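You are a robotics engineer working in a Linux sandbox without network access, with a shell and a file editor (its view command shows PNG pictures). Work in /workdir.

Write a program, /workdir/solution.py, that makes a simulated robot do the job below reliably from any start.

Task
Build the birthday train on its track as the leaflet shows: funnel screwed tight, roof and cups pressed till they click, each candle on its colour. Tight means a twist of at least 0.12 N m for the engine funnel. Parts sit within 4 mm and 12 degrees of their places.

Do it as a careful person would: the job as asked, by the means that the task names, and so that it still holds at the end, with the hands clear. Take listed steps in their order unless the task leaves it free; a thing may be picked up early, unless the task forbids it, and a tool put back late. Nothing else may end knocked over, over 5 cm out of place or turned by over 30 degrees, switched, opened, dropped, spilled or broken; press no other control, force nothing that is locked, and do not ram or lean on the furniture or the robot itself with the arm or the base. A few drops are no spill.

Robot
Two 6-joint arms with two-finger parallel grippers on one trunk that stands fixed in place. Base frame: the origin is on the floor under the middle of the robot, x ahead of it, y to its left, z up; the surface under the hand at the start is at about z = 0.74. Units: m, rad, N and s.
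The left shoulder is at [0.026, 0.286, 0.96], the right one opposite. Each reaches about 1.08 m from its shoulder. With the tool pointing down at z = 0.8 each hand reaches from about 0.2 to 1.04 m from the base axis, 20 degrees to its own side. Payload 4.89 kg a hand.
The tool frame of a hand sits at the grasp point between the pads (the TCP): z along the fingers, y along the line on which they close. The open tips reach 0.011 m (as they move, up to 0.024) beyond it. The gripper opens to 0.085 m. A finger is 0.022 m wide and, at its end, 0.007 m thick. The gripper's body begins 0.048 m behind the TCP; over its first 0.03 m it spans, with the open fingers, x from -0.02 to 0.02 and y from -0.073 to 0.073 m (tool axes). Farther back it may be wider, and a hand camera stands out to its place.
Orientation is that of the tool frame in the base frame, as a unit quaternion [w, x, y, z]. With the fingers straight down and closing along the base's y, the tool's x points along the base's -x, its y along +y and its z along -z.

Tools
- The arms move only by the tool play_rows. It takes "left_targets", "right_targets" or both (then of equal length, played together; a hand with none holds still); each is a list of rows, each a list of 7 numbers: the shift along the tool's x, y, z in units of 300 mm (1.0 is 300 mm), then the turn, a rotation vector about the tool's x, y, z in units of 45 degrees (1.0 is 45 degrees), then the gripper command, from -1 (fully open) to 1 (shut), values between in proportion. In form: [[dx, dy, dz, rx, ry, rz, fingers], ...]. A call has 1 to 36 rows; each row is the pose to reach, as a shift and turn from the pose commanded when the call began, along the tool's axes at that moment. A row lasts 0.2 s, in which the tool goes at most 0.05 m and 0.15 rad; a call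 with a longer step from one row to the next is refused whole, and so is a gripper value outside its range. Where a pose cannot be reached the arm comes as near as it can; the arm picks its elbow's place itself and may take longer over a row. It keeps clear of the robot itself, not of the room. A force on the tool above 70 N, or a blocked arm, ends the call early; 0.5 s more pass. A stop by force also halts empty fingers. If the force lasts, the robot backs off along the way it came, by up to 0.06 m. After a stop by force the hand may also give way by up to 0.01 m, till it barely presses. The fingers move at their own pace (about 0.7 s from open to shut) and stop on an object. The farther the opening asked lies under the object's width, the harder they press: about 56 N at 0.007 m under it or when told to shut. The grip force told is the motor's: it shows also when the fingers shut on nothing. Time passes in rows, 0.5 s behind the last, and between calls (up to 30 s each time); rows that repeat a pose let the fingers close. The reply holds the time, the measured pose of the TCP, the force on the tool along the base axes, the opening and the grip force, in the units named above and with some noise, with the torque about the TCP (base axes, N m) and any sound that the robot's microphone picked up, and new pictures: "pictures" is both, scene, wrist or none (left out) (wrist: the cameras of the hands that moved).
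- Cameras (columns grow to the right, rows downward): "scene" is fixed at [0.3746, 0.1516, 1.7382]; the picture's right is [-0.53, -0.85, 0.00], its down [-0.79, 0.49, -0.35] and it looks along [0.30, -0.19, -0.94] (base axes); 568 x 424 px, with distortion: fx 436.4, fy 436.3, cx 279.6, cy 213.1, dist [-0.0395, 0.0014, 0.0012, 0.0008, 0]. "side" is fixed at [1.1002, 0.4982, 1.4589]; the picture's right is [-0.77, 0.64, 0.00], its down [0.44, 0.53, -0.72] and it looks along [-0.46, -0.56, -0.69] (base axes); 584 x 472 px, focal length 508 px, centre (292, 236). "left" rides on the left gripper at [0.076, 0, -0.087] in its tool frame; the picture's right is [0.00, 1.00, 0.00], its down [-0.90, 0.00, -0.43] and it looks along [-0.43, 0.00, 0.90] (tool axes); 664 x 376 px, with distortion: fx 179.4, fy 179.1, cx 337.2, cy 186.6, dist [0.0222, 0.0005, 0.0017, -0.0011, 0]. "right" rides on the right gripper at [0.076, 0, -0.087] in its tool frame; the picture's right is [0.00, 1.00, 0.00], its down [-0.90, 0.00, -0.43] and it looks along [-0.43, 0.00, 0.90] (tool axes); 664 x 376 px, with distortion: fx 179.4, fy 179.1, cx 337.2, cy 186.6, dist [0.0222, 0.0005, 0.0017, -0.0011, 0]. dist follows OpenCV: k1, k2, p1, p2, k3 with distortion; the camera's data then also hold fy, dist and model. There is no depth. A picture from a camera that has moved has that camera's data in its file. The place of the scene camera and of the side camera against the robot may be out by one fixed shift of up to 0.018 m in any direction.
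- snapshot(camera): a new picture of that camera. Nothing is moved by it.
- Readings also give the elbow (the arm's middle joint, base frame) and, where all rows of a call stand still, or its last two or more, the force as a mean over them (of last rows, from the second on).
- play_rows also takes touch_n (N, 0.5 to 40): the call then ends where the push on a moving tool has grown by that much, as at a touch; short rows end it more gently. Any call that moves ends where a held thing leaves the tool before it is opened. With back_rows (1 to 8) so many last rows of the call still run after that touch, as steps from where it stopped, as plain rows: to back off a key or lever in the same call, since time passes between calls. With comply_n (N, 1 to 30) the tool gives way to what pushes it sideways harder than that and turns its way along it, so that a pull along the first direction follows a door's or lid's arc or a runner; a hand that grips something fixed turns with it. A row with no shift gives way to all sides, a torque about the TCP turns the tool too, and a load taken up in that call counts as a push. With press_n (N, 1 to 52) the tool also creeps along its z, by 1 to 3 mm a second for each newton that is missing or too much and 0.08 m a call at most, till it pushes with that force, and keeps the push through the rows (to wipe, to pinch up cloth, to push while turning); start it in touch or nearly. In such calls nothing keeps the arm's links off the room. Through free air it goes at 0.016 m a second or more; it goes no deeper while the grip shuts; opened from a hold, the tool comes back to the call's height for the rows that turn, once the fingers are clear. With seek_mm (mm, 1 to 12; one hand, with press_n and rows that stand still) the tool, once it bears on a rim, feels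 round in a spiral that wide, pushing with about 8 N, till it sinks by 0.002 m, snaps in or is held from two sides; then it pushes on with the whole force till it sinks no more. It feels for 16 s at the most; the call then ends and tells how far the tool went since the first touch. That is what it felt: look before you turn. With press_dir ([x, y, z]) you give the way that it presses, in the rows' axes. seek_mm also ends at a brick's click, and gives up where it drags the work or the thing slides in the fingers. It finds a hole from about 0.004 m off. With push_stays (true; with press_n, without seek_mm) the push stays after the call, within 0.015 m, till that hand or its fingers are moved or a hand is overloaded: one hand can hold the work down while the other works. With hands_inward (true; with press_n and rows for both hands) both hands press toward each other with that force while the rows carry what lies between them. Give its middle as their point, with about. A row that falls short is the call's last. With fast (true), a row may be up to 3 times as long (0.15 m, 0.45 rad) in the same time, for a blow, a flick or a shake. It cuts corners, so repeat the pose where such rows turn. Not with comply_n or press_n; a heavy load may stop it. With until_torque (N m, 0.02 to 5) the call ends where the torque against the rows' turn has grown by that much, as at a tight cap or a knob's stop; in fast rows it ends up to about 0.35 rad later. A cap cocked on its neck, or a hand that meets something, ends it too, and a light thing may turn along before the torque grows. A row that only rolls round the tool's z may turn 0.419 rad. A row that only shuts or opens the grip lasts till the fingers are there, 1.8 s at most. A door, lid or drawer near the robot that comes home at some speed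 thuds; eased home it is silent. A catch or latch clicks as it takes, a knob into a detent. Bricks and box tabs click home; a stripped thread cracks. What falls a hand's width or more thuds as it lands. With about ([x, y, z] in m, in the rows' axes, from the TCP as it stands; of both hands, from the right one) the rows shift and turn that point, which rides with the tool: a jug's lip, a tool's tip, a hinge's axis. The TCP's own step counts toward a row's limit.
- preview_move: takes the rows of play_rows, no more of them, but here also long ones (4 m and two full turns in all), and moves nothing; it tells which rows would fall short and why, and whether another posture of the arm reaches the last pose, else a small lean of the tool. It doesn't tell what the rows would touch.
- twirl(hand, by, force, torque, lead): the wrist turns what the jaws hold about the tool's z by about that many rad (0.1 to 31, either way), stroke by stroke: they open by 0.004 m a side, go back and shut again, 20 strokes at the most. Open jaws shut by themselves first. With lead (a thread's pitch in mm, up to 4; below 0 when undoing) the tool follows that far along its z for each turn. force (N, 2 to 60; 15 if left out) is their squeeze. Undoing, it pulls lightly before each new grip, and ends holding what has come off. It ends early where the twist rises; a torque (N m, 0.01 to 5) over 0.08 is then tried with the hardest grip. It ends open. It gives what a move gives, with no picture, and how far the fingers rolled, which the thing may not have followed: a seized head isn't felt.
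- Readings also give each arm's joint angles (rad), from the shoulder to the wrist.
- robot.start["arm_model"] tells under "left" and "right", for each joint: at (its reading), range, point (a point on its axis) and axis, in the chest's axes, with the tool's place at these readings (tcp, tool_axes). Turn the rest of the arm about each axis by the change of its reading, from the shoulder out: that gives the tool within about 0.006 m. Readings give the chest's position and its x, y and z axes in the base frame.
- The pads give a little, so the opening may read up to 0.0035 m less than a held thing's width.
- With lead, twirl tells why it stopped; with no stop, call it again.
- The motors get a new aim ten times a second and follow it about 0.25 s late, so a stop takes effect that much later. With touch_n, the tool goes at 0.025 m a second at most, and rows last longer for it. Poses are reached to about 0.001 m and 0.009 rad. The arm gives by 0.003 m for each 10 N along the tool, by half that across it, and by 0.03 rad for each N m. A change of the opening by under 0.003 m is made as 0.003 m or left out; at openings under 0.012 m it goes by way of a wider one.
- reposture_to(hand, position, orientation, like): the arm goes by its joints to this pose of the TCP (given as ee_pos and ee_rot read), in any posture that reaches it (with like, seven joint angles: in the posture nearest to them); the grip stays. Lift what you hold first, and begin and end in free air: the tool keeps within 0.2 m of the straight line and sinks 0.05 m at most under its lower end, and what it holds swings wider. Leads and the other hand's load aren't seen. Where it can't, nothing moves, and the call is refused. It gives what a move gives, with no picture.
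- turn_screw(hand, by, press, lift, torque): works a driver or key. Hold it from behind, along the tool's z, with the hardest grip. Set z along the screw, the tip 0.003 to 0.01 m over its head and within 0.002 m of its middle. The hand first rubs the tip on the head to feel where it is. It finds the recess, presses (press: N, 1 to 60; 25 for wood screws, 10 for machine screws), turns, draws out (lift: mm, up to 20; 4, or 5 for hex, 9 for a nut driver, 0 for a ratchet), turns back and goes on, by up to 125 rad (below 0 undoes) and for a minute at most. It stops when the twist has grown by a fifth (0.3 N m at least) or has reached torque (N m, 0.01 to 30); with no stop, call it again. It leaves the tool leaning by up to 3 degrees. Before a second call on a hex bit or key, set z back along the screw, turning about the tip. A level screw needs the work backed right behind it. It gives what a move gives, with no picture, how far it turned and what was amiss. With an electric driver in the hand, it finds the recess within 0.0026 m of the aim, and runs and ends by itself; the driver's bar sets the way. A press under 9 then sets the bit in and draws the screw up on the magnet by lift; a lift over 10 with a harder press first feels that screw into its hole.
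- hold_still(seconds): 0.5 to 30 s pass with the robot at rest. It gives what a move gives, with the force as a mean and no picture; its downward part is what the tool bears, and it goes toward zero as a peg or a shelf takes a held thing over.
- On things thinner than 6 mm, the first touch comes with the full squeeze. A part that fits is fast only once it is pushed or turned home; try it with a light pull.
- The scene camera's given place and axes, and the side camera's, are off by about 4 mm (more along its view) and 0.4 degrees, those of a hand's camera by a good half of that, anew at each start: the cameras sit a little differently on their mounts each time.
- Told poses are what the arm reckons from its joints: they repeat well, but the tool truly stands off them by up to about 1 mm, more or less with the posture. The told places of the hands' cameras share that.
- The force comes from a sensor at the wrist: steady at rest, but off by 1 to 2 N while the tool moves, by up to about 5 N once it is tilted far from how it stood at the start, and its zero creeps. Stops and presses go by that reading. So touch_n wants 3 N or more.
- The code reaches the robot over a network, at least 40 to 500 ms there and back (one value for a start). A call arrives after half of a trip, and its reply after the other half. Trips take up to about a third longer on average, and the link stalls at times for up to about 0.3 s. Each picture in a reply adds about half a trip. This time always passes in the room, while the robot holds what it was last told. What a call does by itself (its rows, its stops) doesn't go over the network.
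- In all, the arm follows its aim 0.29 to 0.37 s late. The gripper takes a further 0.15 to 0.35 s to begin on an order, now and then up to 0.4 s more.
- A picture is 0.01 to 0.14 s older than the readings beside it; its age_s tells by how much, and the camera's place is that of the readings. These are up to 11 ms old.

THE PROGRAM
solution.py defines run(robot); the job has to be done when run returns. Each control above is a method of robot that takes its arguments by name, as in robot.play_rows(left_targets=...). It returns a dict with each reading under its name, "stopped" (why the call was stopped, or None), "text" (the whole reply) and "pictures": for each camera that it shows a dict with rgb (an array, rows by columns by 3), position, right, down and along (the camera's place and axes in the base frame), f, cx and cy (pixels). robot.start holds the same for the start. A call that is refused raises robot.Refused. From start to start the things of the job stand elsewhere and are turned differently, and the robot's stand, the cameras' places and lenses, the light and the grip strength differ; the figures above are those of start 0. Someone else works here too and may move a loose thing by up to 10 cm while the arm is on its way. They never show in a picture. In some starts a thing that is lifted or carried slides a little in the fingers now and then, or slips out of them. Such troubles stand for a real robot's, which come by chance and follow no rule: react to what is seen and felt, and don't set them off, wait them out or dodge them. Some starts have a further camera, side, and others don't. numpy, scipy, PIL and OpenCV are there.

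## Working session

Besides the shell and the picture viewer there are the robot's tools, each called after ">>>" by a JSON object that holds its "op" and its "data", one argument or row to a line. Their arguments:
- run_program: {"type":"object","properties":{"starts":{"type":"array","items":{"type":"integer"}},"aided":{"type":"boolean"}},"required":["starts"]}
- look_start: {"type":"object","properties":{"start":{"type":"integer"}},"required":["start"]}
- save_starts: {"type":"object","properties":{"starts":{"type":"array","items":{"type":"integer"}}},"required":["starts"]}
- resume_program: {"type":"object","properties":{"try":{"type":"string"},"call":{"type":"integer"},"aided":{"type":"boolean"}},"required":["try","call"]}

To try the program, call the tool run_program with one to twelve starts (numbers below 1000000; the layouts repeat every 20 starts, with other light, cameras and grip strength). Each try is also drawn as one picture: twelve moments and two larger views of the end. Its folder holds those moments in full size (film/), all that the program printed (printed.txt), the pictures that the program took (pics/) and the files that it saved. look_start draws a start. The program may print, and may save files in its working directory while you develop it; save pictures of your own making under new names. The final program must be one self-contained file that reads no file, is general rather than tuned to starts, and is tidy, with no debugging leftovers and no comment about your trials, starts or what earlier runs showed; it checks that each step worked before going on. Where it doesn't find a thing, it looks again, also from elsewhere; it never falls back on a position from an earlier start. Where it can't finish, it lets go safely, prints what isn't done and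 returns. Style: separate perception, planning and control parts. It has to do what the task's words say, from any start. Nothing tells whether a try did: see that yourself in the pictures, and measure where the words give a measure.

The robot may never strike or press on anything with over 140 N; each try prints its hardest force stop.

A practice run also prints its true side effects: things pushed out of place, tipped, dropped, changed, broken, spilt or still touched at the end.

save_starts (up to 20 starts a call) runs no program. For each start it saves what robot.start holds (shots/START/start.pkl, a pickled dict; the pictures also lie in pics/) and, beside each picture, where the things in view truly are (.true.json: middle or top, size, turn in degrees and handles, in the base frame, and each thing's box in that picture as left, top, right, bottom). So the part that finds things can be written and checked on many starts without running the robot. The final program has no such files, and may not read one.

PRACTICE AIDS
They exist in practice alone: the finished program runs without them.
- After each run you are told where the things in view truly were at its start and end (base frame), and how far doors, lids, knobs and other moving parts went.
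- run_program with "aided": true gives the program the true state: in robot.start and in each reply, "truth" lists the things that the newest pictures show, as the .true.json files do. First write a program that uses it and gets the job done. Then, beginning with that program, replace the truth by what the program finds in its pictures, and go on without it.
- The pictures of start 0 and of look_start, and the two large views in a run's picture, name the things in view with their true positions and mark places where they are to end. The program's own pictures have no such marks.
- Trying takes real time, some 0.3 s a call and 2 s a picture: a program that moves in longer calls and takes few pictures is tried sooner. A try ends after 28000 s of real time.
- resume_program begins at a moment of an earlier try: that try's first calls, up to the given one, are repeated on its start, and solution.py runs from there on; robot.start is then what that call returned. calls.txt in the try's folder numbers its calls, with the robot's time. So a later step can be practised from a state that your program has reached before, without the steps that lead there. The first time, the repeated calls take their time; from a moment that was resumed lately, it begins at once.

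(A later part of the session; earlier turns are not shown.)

View /workdir/view/a.png

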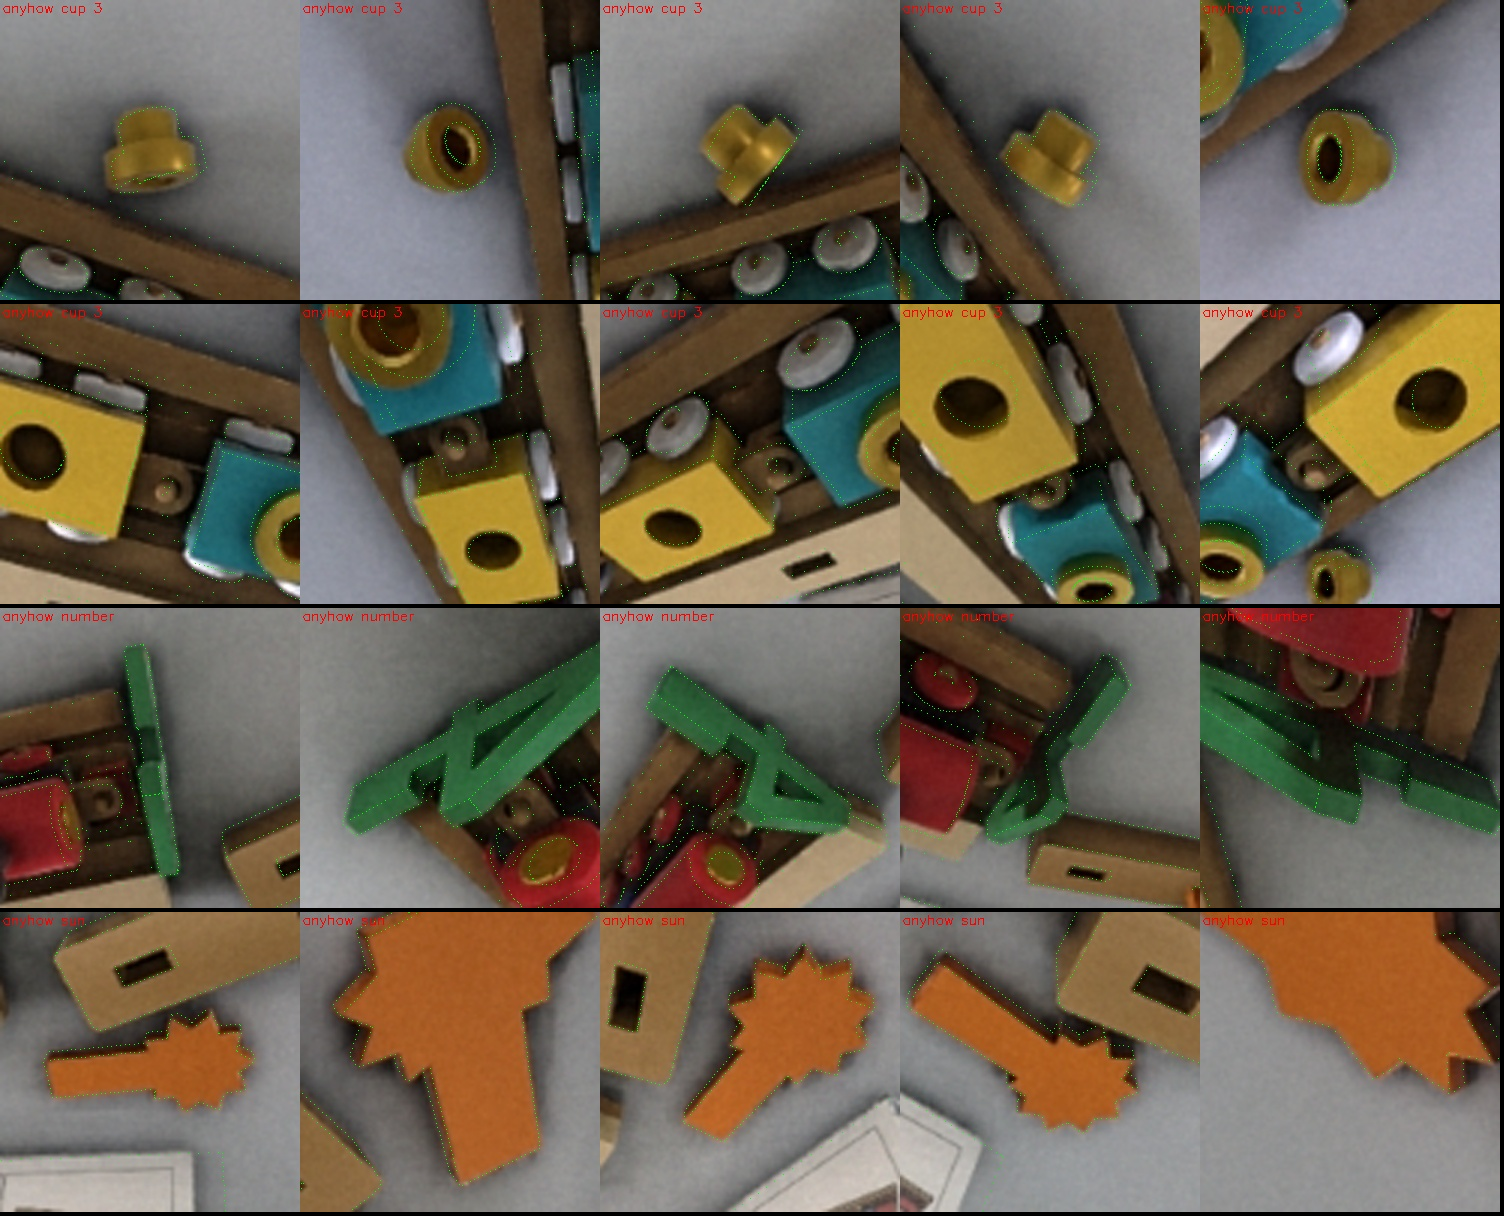

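```bash
cd /workdir; cat dev/t4.py; sed -n '/DROP number/,$p' runs/025_start55/log.txt | grep -v "spot (\|felt\|final" | cut -c1-170 | head -50; grep -n "def resting_on" -A16 src/a_geometry.py; cat src/b1_gripper.py
```

```text
# Monte Carlo of the planner: t4.py mode seed n [part indices]
exec(open('/workdir/dev/dumps.py').read())
import collections
mode=sys.argv[1]; rng=np.random.default_rng(int(sys.argv[2])); n=int(sys.argv[3]); ks=list(map(int,sys.argv[4:])) or list(range(19))
F={}
for f in sorted([min(glob.glob(d+'/state*.pkl'),key=lambda f:int(f.split('state')[1][:-4])) for d in glob.glob('runs/01[5-9]_start*')+glob.glob('runs/02*_start*') if glob.glob(d+'/state[23][0-9].pkl')]): F[int(f.split('start')[1].split('/')[0])%20]=f
res=collections.defaultdict(list)
def solve(P,step):
    out=[]; t0=time.process_time()
    for i in range(5):
        try: p=P.plan(step)
        except Setback: out.append('!!'); break
        out.append(f"{p.hand.side[0]}{p.grasp.grip.axis}{p.grasp.grip.width:.0f}p{p.grasp.penalty:.0f}:{tl(p.pick.tool)}/{tl(p.place.tool)}")
        if p.step is step: break
        p.step.part.put(p.place.part,p.step.base)
    else: out.append('!!loop')
    return out,time.process_time()-t0
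if mode=='plain':
    for L in sorted(F):
        w,N,H,steps=load_state(F[L]); P=Planner(w,H); o=[]; T=0
        for s in steps:
            out,t=solve(P,s); T+=t; s.part.put(s.goal(),s.base)
            if len(out)>1 or not out[0].endswith('p0:0/0'): o.append(s.part.name+' '+'>'.join(out))
        print(L,round(T),o,flush=True)
    sys.exit()
for i in range(n):
    L=rng.choice(sorted(F)); k=ks[i%len(ks)]; w,N,H,steps=load_state(F[L]); P=Planner(w,H)
    for s in steps[:k]: s.part.put(s.goal(),s.base)
    s=steps[k]; t=s.part
    if mode=='move' and t.base: continue
    for _ in range(200):
        a=rng.uniform(0,7); r=rng.uniform(.04,.1); ri=0
        if mode=='any':
            side=rng.choice([-1,1]); c=apply(w.leaflet.pose,(.217+side*(.217+rng.uniform(.02,.16)),rng.uniform(-.08,.16),0))
            if t.base: t=t.base
            T=pose((0,0,.74),turn_z(a if t not in w.racks else heading(t.pose)+rng.uniform(-.4,.4))); T=shifted(T,(c-apply(T,t.solid.centre))*(1,1,0))
            if min(np.linalg.norm((c-h.arm.base)[:2]) for h in H)>1.03 or touches(t.solid,T,[(o.solid,o.pose) for o in w.things if o is not t and o.base is not t],.015): continue
            break
        elif mode=='move': T=nudged(t.pose,np.array([r*np.cos(a),r*np.sin(a),0,0,0,rng.uniform(-.3,.3)]),t.middle)
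        else:
            ri=rng.integers(1,len(t.kind.rests)); c=t.middle+rng.uniform(0,1)*(s.goal()[:3,3]-t.middle)+rng.normal(0,.02,3)
            T=pose((0,0,.74),turn_z(a))@t.kind.rests[ri]; T=shifted(T,(c-apply(T,t.solid.centre))*(1,1,0))
        c=apply(T,t.solid.centre)
        if not touches(t.solid,T,w.solids(t),.003) and .36<c[0]<1.1 and -.56<c[1]<.5: break
    else: continue
    t.put(T); out,tt=solve(P,s); t=s.part; name=t.name.split()[-1] if 'cup' not in t.name else 'cup'
    res[name,ri].append(('!!' not in out[-1],len(out),tt))
    if '!!' in out[-1] or tt>25 or '-v' in mode: print(i,L,t.name,ri,apply(inverse(w.leaflet.pose),c)[:2].round(3),c.round(3),round(heading(T)/DEG),out,round(tt,1),flush=True)
    if '!!' in out[-1]: pickle.dump((F[L],k,T),open(f'/tmp/fail_{mode}_{sys.argv[2]}_{i}.pkl','wb'))
for k,v in sorted(res.items()): v=np.array(v,float); print(k,'n',len(v),'ok',int(v[:,0].sum()),'transfers %.1f'%v[:,1].mean(),'cpu %.1f max %.1f'%(v[:,2].mean(),v[:,2].max()))
DROP number (0.737 0.109 0.919) up 0.89
   HEARD ['heard: thud'] call 348
Setback: practice drop of the number
  SETBACK call 348 t 866.1 [('left', None, '(0.420 0.521 1.067)', 0.0424, 0.042), ('right', None, '(0.719 0.115 0.960)', 0.0281, 0.0279)] heard: thud
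  anyhow number 5 1.61/0.80 up0.00 1.23/0.57 up-0.01 1.00/0.45 up0.00 0.86/0.32 up-0.00 0.81/0.31 up0.01 (0.716 0.124 0.752) cpu 125
-- number seen True m0.84 *m0.85(-0.68 0.58 0.98)(0.83 -0.71 -0.29) (0.763 0.126 0.751)
  grip left x tilt 18 gap 19.9 F (0.0 -0.1 -0.2) N 39.3 STOPOVER
  inhand *m0.92(-0.25 -0.21 -0.19)(0.10 0.23 -0.26) gap 19.9
  placed number m0.90  (0.27 0.75 -3.31)(0.02 2.87 -0.17) 
  anyhow number 5 1.68/0.81 up0.01 1.01/0.41 up0.00 0.87/0.33 up0.01 0.68/0.38 up-0.02 0.65/0.34 up0.01 (0.501 0.120 0.744) cpu 145
-- number seen True m0.75 *m0.75(-0.22 -0.63 -0.96)(1.22 -0.39 -0.07) (0.506 0.073 0.742)
-- number seen True m0.91 *m0.91(0.04 -1.41 1.71)(-1.56 -0.35 0.09) (0.506 0.074 0.744)
  grip left x tilt 50 gap 48.0 F (-1.9 0.2 -0.8) N 43.4 
  inhand *m0.70(0.05 -0.06 0.08)(-0.04 0.03 0.02) m0.71(-0.90 -0.04 1.75)(0.08 -0.15 0.24) m0.70(-0.52 -0.04 1.04)(0.04 -0.11 0.15) gap 48.0
  target True m0.92(1.04 -0.93 0.16)(-0.01 -0.01 -0.02)
  placed number m0.77  (1.05 -0.07 0.08)(-0.17 -0.20 0.48) 
-- number seen True *m0.94(1.01 -0.43 -0.80)(-0.11 -0.39 -0.18) m0.93 m0.63 (0.708 0.184 0.744)
  grip right y tilt 0 gap 7.9 F (-0.9 0.5 0.4) N 44.1 
  inhand *m0.82(-0.18 -0.36 -0.30)(0.21 0.11 -0.14) gap 7.9
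  target True m0.70(0.10 -0.61 -0.60)(-0.07 -0.03 0.02)
  placed number m0.94  (-0.08 -0.50 0.57)(-0.57 0.15 -1.06) 
  t 1024.5 cpu 157 call 401
-- sun seen True *m0.93(0.03 1.66 -0.37)(-0.06 0.00 -0.24) m0.92 (0.727 0.250 0.744)
  grip left y tilt 0 gap 7.9 F (-0.1 -0.3 0.3) N 43.7 
DROP sun (0.745 0.189 0.865) up 0.99
Setback: practice drop of the sun
  SETBACK call 410 t 1041.1 [('left', None, '(0.741 0.184 0.905)', 0.0281, 0.0279), ('right', None, '(0.422 -0.520 1.072)', 0.0161, 0.016)] 
  anyhow sun 5 1.71/0.83 up0.01 0.88/0.41 up0.18 0.73/0.32 up0.14 0.19/0.16 up0.05 0.18/0.13 up-0.74 (0.769 0.153 0.743) cpu 170
-- sun seen True *m0.90(0.26 -0.10 1.66)(1.20 0.89 -0.19) m0.90 (0.743 0.191 0.745)
  grip left x tilt 1 gap 19.9 F (-0.2 -0.4 0.8) N 34.7 STOPOVER
  inhand *m0.78(-0.28 -0.06 -0.08)(-0.01 0.13 -0.28) m0.78(-0.23 -0.06 -0.16)(-0.02 0.18 -0.28) m0.79(-0.04 -0.05 -0.58)(-0.02 0.62 -0.28) gap 19.9
  placed sun m0.92  (-1.11 -0.24 -2.20)(-1.51 1.64 0.12) 
  anyhow sun 5 1.74/0.84 up0.00 0.51/0.22 up-0.58 0.50/0.26 up0.09 0.40/0.24 up0.15 0.37/0.19 up-0.33 (0.500 0.001 0.744) cpu 190
-- sun seen True m0.89 *m0.91(0.54 -0.32 -0.79)(-1.17 -0.95 -0.23) (0.467 0.033 0.743)
  grip right x tilt 48 gap 49.2 F (2.4 -0.6 0.0) N 36.5 
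  inhand m0.66(0.18 0.09 0.55)(-0.18 -0.02 0.16) *m0.74(0.42 0.11 0.98)(-0.21 -0.09 0.16) m0.76(0.21 0.11 1.10)(-0.21 -0.52 0.13) gap 49.2
  target True m0.70(-1.20 1.65 0.29)(-0.03 -0.23 0.07)
  placed sun m0.56  (0.42 0.33 -0.20)(0.07 0.24 0.16) 
Giving up: end of practice
Done: the train is built
237:    def resting_on(self, down):
238-        """The pose in which the solid lies on a level with its side in direction `down`."""
239-        planes = ConvexHull(self.vertices).equations
240-        plane = planes[np.argmax(planes[:, :3] @ down / -(planes[:, :3] @ self.centre + planes[:, 3]))]
241-        return pose(-plane[3] * UP, turn_onto(plane[:3], -UP))
242-
243-
244-def lowest(solid, T):
245-    return (solid.vertices @ T[2, :3]).min() + T[2, 3]
246-
247-
248-def highest(solid, T):
249-    return (solid.vertices @ T[2, :3]).max() + T[2, 3]
250-
251-
252-def touches(solid, T, others, margin):
253-    """Whether a solid comes within a margin of any of some (solid, pose) pairs."""


def tip_of(gap):
    """How far the fingertips reach beyond the TCP at an opening."""
    return np.sqrt(0.0575 ** 2 - (gap / 2 - 0.0057) ** 2) - 0.033


def finger_pieces(gap_mm, grow):
    g, tip = gap_mm / 2, tip_of(gap_mm * MM) / MM
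    pieces = [box(-20 - grow, 20 + grow, -74, 74, -100, -48 + grow, "black")]
    for s in (-1, 1):
        inner = s * (g - grow / 3)
        pieces += [
            box(-11 - grow, 11 + grow, inner, s * (g + 7 + grow), tip - 38, tip + grow, "black"),
            box(-8 - grow, 8 + grow, s * (g + 5), s * (g + 14 + grow), tip - 38, tip - 5 + grow, "black"),
            prism([(inner, tip - 37 + grow), (s * (g + 31 + grow), tip - 42 + grow),
                   (s * (72 + grow), -60), (s * min(g - grow, 5), -60)], -19 - grow, 19 + grow, "black", "x")]
    return pieces


@functools.lru_cache(None)
def finger_shapes(gap_mm, grow=3):
    """What the fingers hide from the hand's own camera, in the tool frame."""
    return Solid(finger_pieces(gap_mm, grow))


@functools.lru_cache(None)
def hand_shape(gap_mm):
    """The whole hand with its camera and wrist, in the tool frame."""
    return Solid(finger_pieces(gap_mm, 0) + [
        lathe([(42, -215), (42, -98)], "black", sides=8), lathe([(60, -300), (60, -200)], "black", sides=8),
        box(-57, -20, -17, 17, -122, -84, "black"), box(20, 97, -28, 28, -120, -80, "black")])
```

```bash
cd /workdir && wc -l src/*.py && cat src/f_planning.py
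```

```text
   263 src/a_geometry.py
    32 src/b1_gripper.py
   188 src/b_shapes.py
   202 src/c_vision.py
   285 src/d_fitting.py
   313 src/e_world.py
   377 src/f_planning.py
   172 src/g_control.py
   438 src/h_job.py
  2270 total


# =============================================================================
# Planning: reach, routes and grasps
# =============================================================================

FULL_GAP = 0.085
MAX_ROLL = 2.9
MAX_TILT = 62 * DEG
LINK_RADIUS = 0.065
PAD_WIDTH = 0.022
SKEW_PENALTY = 15


class Setback(Exception):
    """Something did not go as it should; the step can be tried again."""


class NoRoom(Setback):
    """A move was not begun, since things are in its way."""


class Arm:
    """The reach of a six-joint arm. A tool pose is also given by position, direction and roll."""

    def __init__(self, model, chest):
        points, axes = apply(chest, model["point"]), np.array(model["axis"]) @ chest[:3, :3].T
        self.base = points[0]
        self.span = sum(np.linalg.norm(np.cross(points[b] - points[a], axes[1])) for a, b in ((1, 3), (3, 4)))
        self.offset = (points[6] - points[0]) @ axes[1]
        self.link = abs((points[6] - points[4]) @ axes[5])
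        self.hand_length = abs((apply(chest, model["tcp"]) - points[5]) @ axes[6])

    def wrist(self, position, direction):
        """The reach that is left, the direction of the wrist's link, and the wrist's two first joints."""
        centre = position - self.hand_length * direction
        x, y, z = centre - self.base
        radial = np.sqrt(max(x * x + y * y - self.offset ** 2, 1e-6))
        pan = np.arctan2(y, x) - np.arctan2(self.offset, radial)
        out, across = np.array([np.cos(pan), np.sin(pan), 0]), np.array([-np.sin(pan), np.cos(pan), 0])
        link = unit((direction @ out) * UP - direction[2] * out)
        joint = centre - self.link * link
        slack = self.span - np.hypot(radial - self.link * link @ out, z - self.link * link[2])
        return slack, link, np.array([joint, joint - self.offset * across])

    def slack_and_roll(self, T):
        slack, link, _ = self.wrist(T[:3, 3], T[:3, 2])
        return slack, np.arctan2(-link @ T[:3, 1], -link @ T[:3, 0])

    def tool_pose(self, position, direction=-UP, roll=0.0):
        """The pose, drawn in toward the shoulder as far as it takes to reach it."""
        position = np.array(position, float)
        for _ in range(4):
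            slack, link, _ = self.wrist(position, direction)
            if slack > 3 * MM:
                break
            position += unit((self.base - position) * (1, 1, 0)) * (6 * MM - slack)
        x = turn(-roll * direction) @ -link
        return pose(position, np.column_stack([x, np.cross(direction, x), direction]))

    def within_reach(self, T):
        return self.tool_pose(T[:3, 3], T[:3, 2], self.slack_and_roll(T)[1])

    def between(self, A, B, step):
        """Poses from A (left out) to B that do not cross the stop of the last joint."""
        rolls = [self.slack_and_roll(T)[1] for T in (A, B)]
        swing = abs(rolls[1] - rolls[0]) + angle_between(A[:3, 2], B[:3, 2])
        count = 1 + int(max(np.linalg.norm(B[:3, 3] - A[:3, 3]), swing / 7) / step)
        poses = []
        for share in np.linspace(0, 1, count + 1)[1:]:
            mix = A + share * (B - A)
            poses.append(self.tool_pose(mix[:3, 3], unit(mix[:3, 2]), rolls[0] + share * (rolls[1] - rolls[0])))
        return poses

    def is_clear(self, T, gap, obstacles, margin, load=None, floor=1.5 * MM):
        """Whether the arm reaches a pose, with hand, wrist and load away from everything."""
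        slack, _, joints = self.wrist(T[:3, 3], T[:3, 2])
        if slack < 2 * MM or joints[:, 2].min() < TABLE_Z + 0.1 + LINK_RADIUS:
            return False
        if any(solid.is_near(apply(inverse(P), joints), LINK_RADIUS) for solid, P in obstacles if solid.radius > 0.15):
            return False
        moving = [(hand_shape(round(gap / MM)), T)] + ([(load.solid, T @ load.local)] if load else [])
        return not any(lowest(solid, P) < TABLE_Z + floor or touches(solid, P, obstacles, margin) for solid, P in moving)

    def route(self, start, goal, gap, obstacles, load=None):
        """The corners of the lowest clear way up, across and down. An empty hand stays above any loose thing."""
        far = np.linalg.norm((goal - start)[:2, 3]) > 0.12
        floor = 0.085 if far and not load else 0.012
        levels = min(start[2, 3], goal[2, 3]) + np.array([0, 0.02, 0.04, 0.06, 0.09, 0.12, 0.16, 0.22, 0.3])
        for margin, back, level in itertools.product((14 * MM, 4 * MM), (0, 0.15), levels):
            A, B = (raised(T, max(level - T[2, 3], 0)) for T in (start, goal))
            corners = [A] + [shifted(T, (-back, 0, 0)) for T in (A, B) if back] + [B]
            across = (T for a, b in zip(corners, corners[1:]) for T in self.between(a, b, 0.02))
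            upright = self.between(start, A, 0.02)[:-1] + self.between(B, goal, 0.02)
            if (all(self.is_clear(T, gap, obstacles, margin, load, floor) for T in across)
                    and all(self.is_clear(T, gap, obstacles, 0, load, 0) for T in upright)):
                return corners + [goal]
        raise NoRoom("there is no clear way for the hand")


class Grasp:
    """The tool's pose in a part's frame.

    A skew grasp gets a part out of a tight spot; the pads then turn it into the `settled` grasp.
    """

    def __init__(self, solid, grip, tool, penalty):
        self.solid, self.grip, self.tool, self.penalty = solid, grip, tool, penalty
        self.width, self.settled = grip.width * MM, self

    def skewed(self, yaw, lean):
        spin = (yaw * UP + lean * np.cross(self.tool[:3, 1], UP)) * DEG
        tool = nudged(self.tool, np.r_[0, 0, 0, spin], np.array(self.grip.point) * MM)
        grasp = Grasp(self.solid, self.grip, tool, self.penalty + SKEW_PENALTY + abs(yaw) / 4 + lean ** 2 / 25)
        angle = np.linalg.norm(spin)
        grasp.width, grasp.settled = self.width / np.cos(angle) + PAD_WIDTH * np.tan(angle), self
        return grasp

    @property
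    def pivot(self):
        """The middle of the pads' contact, in the tool frame."""
        return apply(inverse(self.tool), np.array(self.grip.point) * MM)

    def is_sound(self):
        """Whether nothing else of the part stands in the way of the closing fingers."""
        return not touches(hand_shape(round(self.width / MM) + 3), self.tool, [(self.solid, np.eye(4))], 0.1 * MM)


@functools.lru_cache(None)
def grasps_of(kind):
    """Each grip from all sides: with the pads' middle, with a corner as it may take near the table, or skew."""
    grasps = []
    skews = list(itertools.product((0,) if kind.turns == ROUND else (0, -16, 16, -32, 32), (0, -10, 10, -18, 18)))[1:]
    for grip, angle, side in itertools.product(kind.grips, np.arange(0, 360, 10) * DEG, (1, -1)):
        k = "xyz".index(grip.axis)
        y = side * np.eye(3)[k]
        z = turn(y * angle) @ np.eye(3)[(k + 1) % 3]
        axes = np.column_stack([np.cross(y, z), y, z])
        for aside, depth, penalty in (-8.5, min(grip.depth, 2), 4), (8.5, min(grip.depth, 2), 4), (0, grip.depth, 0):
            position = (grip.point + axes @ (aside, 0, depth)) * MM - tip_of(grip.width * MM) * z
            grasps.append(Grasp(kind.solid, grip, pose(position, axes), grip.penalty + penalty))
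        if grip.penalty < 2:
            grasps += [grasps[-1].skewed(*skew) for skew in skews]
    return sorted(grasps, key=lambda grasp: grasp.penalty)


def backed(tool, height):
    """A tool pose drawn up by some height, in the plane of its pads."""
    up = UP - tool[:3, 1] * tool[2, 1]
    return shifted(tool, height * up / up[2])


def clear_height(solid, T, obstacles):
    """How far a part has to rise to be free of what it sits in."""
    return next((h for h in np.arange(2, 100, 2) * MM if not touches(solid, raised(T, h), obstacles, 0.1 * MM)), 0.1)


@dataclass
class Hold:
    """One way to hold a part where it is or will be: `part` is its pose, turned within its symmetry."""
    cost: float
    part: np.ndarray
    tool: np.ndarray
    lift: float
    opening: float = 0.0


class Station:
    """A pose of a part, and the ways in which the hands can hold it there; to be turned, only along its axis."""

    def __init__(self, part, T, obstacles, plays, turned=False):
        self.part, self.obstacles, self.plays, self.turned = part, obstacles, plays, turned
        self.poses = T @ np.array(part.kind.symmetries)
        self.options, self.checked, self.snags = {}, {}, ()

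    def lift(self):
        return clear_height(self.part.solid, self.poses[0], self.obstacles) + 14 * MM

    def holds(self, hand, grasp):
        """The holds within reach, cheapest first."""
        key = hand, grasp
        if key not in self.options:
            holds = []
            tools = self.poses @ grasp.tool
            tilts = np.arccos(np.clip(-tools[:, 2, 2], -1, 1))
            steep = (tilts < MAX_TILT) & (np.abs(tools[:, 2, 1]) < 0.7)
            steep &= not self.turned or np.abs(grasp.tool[:2, 2:]).max() < 1 * MM
            for T, tool, tilt in zip(self.poses[steep], tools[steep], tilts[steep]):
                slack, roll = hand.arm.slack_and_roll(raised(tool, self.lift))
                if slack > 4 * MM and abs(roll) < MAX_ROLL:
                    cost = (tilt / (20 * DEG)) ** 2 + 2 * max(-tool[2, 0], 0) + 0.05 * roll ** 2
                    cost += 20 * max(0.04 - slack, 0) + 400 * max(0.012 - slack, 0) - slack
                    cost += 20 * tool[2, 1] ** 2 - 0.5 * hand.is_above(tool)
                    cost += 3 * sum(abs(tool[:3, 1] @ across) > 0.87 for across in self.snags)
                    holds.append(Hold(cost, T, tool, self.lift))
            self.options[key] = sorted(holds, key=lambda hold: hold.cost)
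        return self.options[key]

    def least_cost(self, hand, grasp):
        """A lower bound, as far as is known yet, of what holding with a grasp costs."""
        hold = self.checked.get((hand, grasp), next(iter(self.holds(hand, grasp)), None))
        return hold.cost if hold else np.inf

    def clear_hold(self, hand, grasp):
        """The cheapest hold with room for the open fingers, or None."""
        key = hand, grasp
        if key not in self.checked:
            tries = [(hold.cost + penalty, hold, grasp.width + 2 * play, margin)
                     for hold in self.holds(hand, grasp) for play, margin, penalty in self.plays]
            self.checked[key] = next((Hold(cost, hold.part, hold.tool, hold.lift, gap)
                                      for cost, hold, gap, margin in sorted(tries, key=lambda t: t[0])
                                      if self.has_room(hand.arm, hold, grasp.width, gap, margin)), None)
        return self.checked[key]

    def has_room(self, arm, hold, width, gap, margin):
        way = [(backed(hold.tool, h), g) for h, g in ((0, gap), (0, width), (0.02, gap), (self.lift, gap))]
        return (gap <= FULL_GAP and all(arm.is_clear(T, g, self.obstacles, margin) for T, g in way)
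                and not any(touches(hand_shape(round(gap / MM)), backed(hold.tool, h), [(self.part.solid, hold.part)], MM)
                            for h in (0, 0.01, 0.02)))


@dataclass
class Step:
    """A part goes to a `seat` on a base or the table; a vehicle's eye goes over the pin of the one `ahead`.

    A part that stops less than `play` above its seat has not caught on a rim.
    """
    part: Thing
    base: Thing
    seat: np.ndarray
    play: float = 7 * MM
    finish: str = "rest"
    ahead: Thing = None
    seated: bool = False
    done: bool = False

    @property
    def references(self):
        return [thing for thing in (self.base, self.ahead) if thing]

    def goal(self):
        seat = self.seat.copy()
        if self.ahead:
            pin = apply(inverse(self.base.pose) @ self.ahead.pose, (self.ahead.kind.coupling, 0, 0))
            coupled = pin[0] + self.part.kind.coupling
            seat[:2, 3] = np.clip(seat[0, 3], coupled - 0.25 * MM, coupled + 0.25 * MM), 0.6 * pin[1]
        return self.base.pose @ seat if self.base else seat


def at(*point_mm):
    return pose(np.array(point_mm) * MM)


def steps_of(world, wagon_colours, figure_colours):
    """The steps of the leaflet, in its order."""
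    track, chassis = world.track, world.chassis
    wagons = [world.wagons[colour] for colour in wagon_colours]
    steps = [Step(chassis, track, at(62, 0, 11), 2 * MM),
             Step(world.cab, chassis, at(32, 0, 22), 5 * MM, "slide"),
             Step(world.boiler, chassis, at(-22, 0, 22), 5 * MM, "slide"),
             Step(world.funnel, chassis, at(-22, 0, 52.3), 4.5 * MM, "screw"),
             Step(world.roof, chassis, at(32, 0, 62), 3.5 * MM, "click")]
    steps += [Step(wagon, track, at(164 + 80 * k, 0, 11), 2 * MM, ahead=ahead)
              for k, (wagon, ahead) in enumerate(zip(wagons, [chassis] + wagons))]
    steps += [Step(cup, wagon, at(0, 0, 17.2), 4 * MM, "click") for cup, wagon in zip(world.cups, wagons)]
    steps += [Step(world.candles[colour], cup, at(0, 0, 3)) for colour, cup in zip(wagon_colours, world.cups)]
    figures = [Step(world.figures[colour], track, at(*slot), 9 * MM) for colour, slot in zip(figure_colours, TRACK_SLOTS)]
    return steps + figures[::-1]


@dataclass
class Transfer:
    """One hand takes a part and carries out a step with it."""
    cost: float
    step: Step
    hand: object
    grasp: Grasp
    pick: Hold
    place: Hold


class Planner:
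    """Chooses hand and grasp, with a stopover where no one grasp serves at both ends."""

    # The play of the open fingers, the margin to other things, and what such a tight fit costs.
    TAKING = (9 * MM, 6 * MM, 0.0), (5 * MM, 3 * MM, 0.7), (3 * MM, 1 * MM, 2.5)
    LEAVING = (4 * MM, 1.2 * MM, 0.0), (2.5 * MM, 0.8 * MM, 1.0)

    def __init__(self, world, hands):
        self.world, self.hands = world, hands
        self.snags = []  # The lines along which the open fingers met something at the present part.

    def station(self, step, plays):
        return Station(step.part, step.goal(), self.world.solids(step.part), plays, step.finish == "screw")

    def direct(self, source, target, step, limit, skew):
        """The cheapest transfer from one station to another with a single grasp, if it costs under a limit."""
        best = None
        for penalty, grasps in itertools.groupby(grasps_of(step.part.kind), lambda grasp: grasp.penalty):
            if penalty - 1 > limit or (penalty > SKEW_PENALTY and not skew):
                break
            pairs = [(source.least_cost(hand, grasp) + target.least_cost(hand, grasp.settled) + penalty, hand, grasp)
                     for grasp in grasps for hand in self.hands if source.least_cost(hand, grasp) < limit]
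            for bound, hand, grasp in sorted(pairs, key=lambda pair: pair[0]):
                pick = bound < limit and grasp.is_sound and source.clear_hold(hand, grasp)
                place = pick and target.clear_hold(hand, grasp.settled)
                if place and pick.cost + place.cost + penalty < limit:
                    limit = pick.cost + place.cost + penalty
                    best = Transfer(limit, step, hand, grasp.settled, pick, place)
        return best

    def pressing(self, part):
        """A hand, and the pose in which its shut fingertips touch the top of a part."""
        top, others = apply(part.pose, (0, 0, part.solid.high[2])), self.world.solids(part)
        for tilt, hand in itertools.product((0, 10, 20), sorted(self.hands, key=lambda h: np.linalg.norm(h.pose[:3, 3] - top))):
            direction = -UP + np.tan(tilt * DEG) * unit((top - hand.arm.base) * (1, 1, 0))
            for roll in (hand.arm.slack_and_roll(hand.pose)[1], 0, 0.8, -0.8, 1.6, -1.6):
                T = hand.arm.tool_pose(top - tip_of(0) * unit(direction), unit(direction), roll)
                if (np.linalg.norm(apply(T, (0, 0, tip_of(0))) - top) < 1 * MM
                        and all(hand.arm.is_clear(raised(T, h), 0, others, 1 * MM) for h in (0, 15 * MM))):
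                    return hand, T
        raise Setback(f"the {part.name} cannot be pressed")

    def free_spot(self, part, near):
        """A roomy place on the table near a point."""
        spots = np.array(list(itertools.product(np.arange(0.4, 0.8, 0.02), np.arange(-0.4, 0.41, 0.02), [TABLE_Z + 0.01])))
        room = np.min([solid.distance(apply(inverse(T), spots)) for solid, T in self.world.solids(part)], axis=0)
        rank = np.linalg.norm(spots[:, :2] - near, axis=1) + 8 * np.maximum(part.solid.radius + 0.045 - room, 0)
        return spots[rank.argmin()]

    def stopovers(self, part):
        """Steps that only put a part down, the upright ones first, each with what that costs."""
        world, kind = self.world, part.kind
        if part in world.figures.values():
            seats = [(world.track, at(*slot)) for slot in TRACK_SLOTS]
            seats += [(rack, at(*hole)) for rack, (contents, holes) in world.racks.items()
                      if part in contents and rack.known for hole in holes]
            for base, seat in seats:
                step = Step(part, base, seat, 9 * MM)
                if all(np.linalg.norm((f.pose - step.goal())[:3, 3]) > 0.02 for f in world.figures.values() if f.known):
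                    yield 2 if base is world.track else 8, step
        spots = {tuple(self.free_spot(part, (0.58, y))) for y in (0, np.clip(part.middle[1], -0.2, 0.2))}
        for rest in sorted(kind.rests, key=lambda rest: -rest[2, 2]):
            height, lying = highest(part.solid, rest), rest[2, 2] < 0.98
            if rest[2, 2] > part.pose[2, 2] - 0.5 and height < 0.075:
                for spot in sorted(spots):
                    for T in list(poses_at(kind, rest, spot))[::2]:
                        yield 10 if height > 0.069 else 6 if lying else 3, Step(part, None, raised(T, 4 * MM * lying))

    def plan(self, step):
        """The first transfer of the cheapest chain that carries out a step."""
        part = step.part
        target = self.station(step, self.LEAVING)
        stopovers = functools.cache(lambda: [(*pair, self.station(pair[1], self.TAKING)) for pair in self.stopovers(part)])

        def chain(source, least_upright, limit):
            skew = source is start
            best = self.direct(source, target, step, limit, skew and part.kind.grips[0].width * MM < THIN)
            limit = best.cost if best else limit
            for extra, stopover, station in stopovers() if limit > 6 else ():
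                upright = stopover.seat[2, 2]
                first = upright > least_upright and self.direct(source, station, stopover, limit - extra, skew)
                rest = first and chain(station, upright + 0.1, limit - extra - first.cost)
                if rest:
                    first.cost = limit = first.cost + extra + rest.cost
                    best = first
            return best

        start = Station(part, part.pose, self.world.solids(part), self.TAKING)
        start.snags = self.snags
        for most in (SKEW_PENALTY, 3 * SKEW_PENALTY, np.inf):
            transfer = chain(start, -2, most)
            if transfer:
                return transfer
        raise Setback(f"no grasp brings the {part.name} to its place")
```

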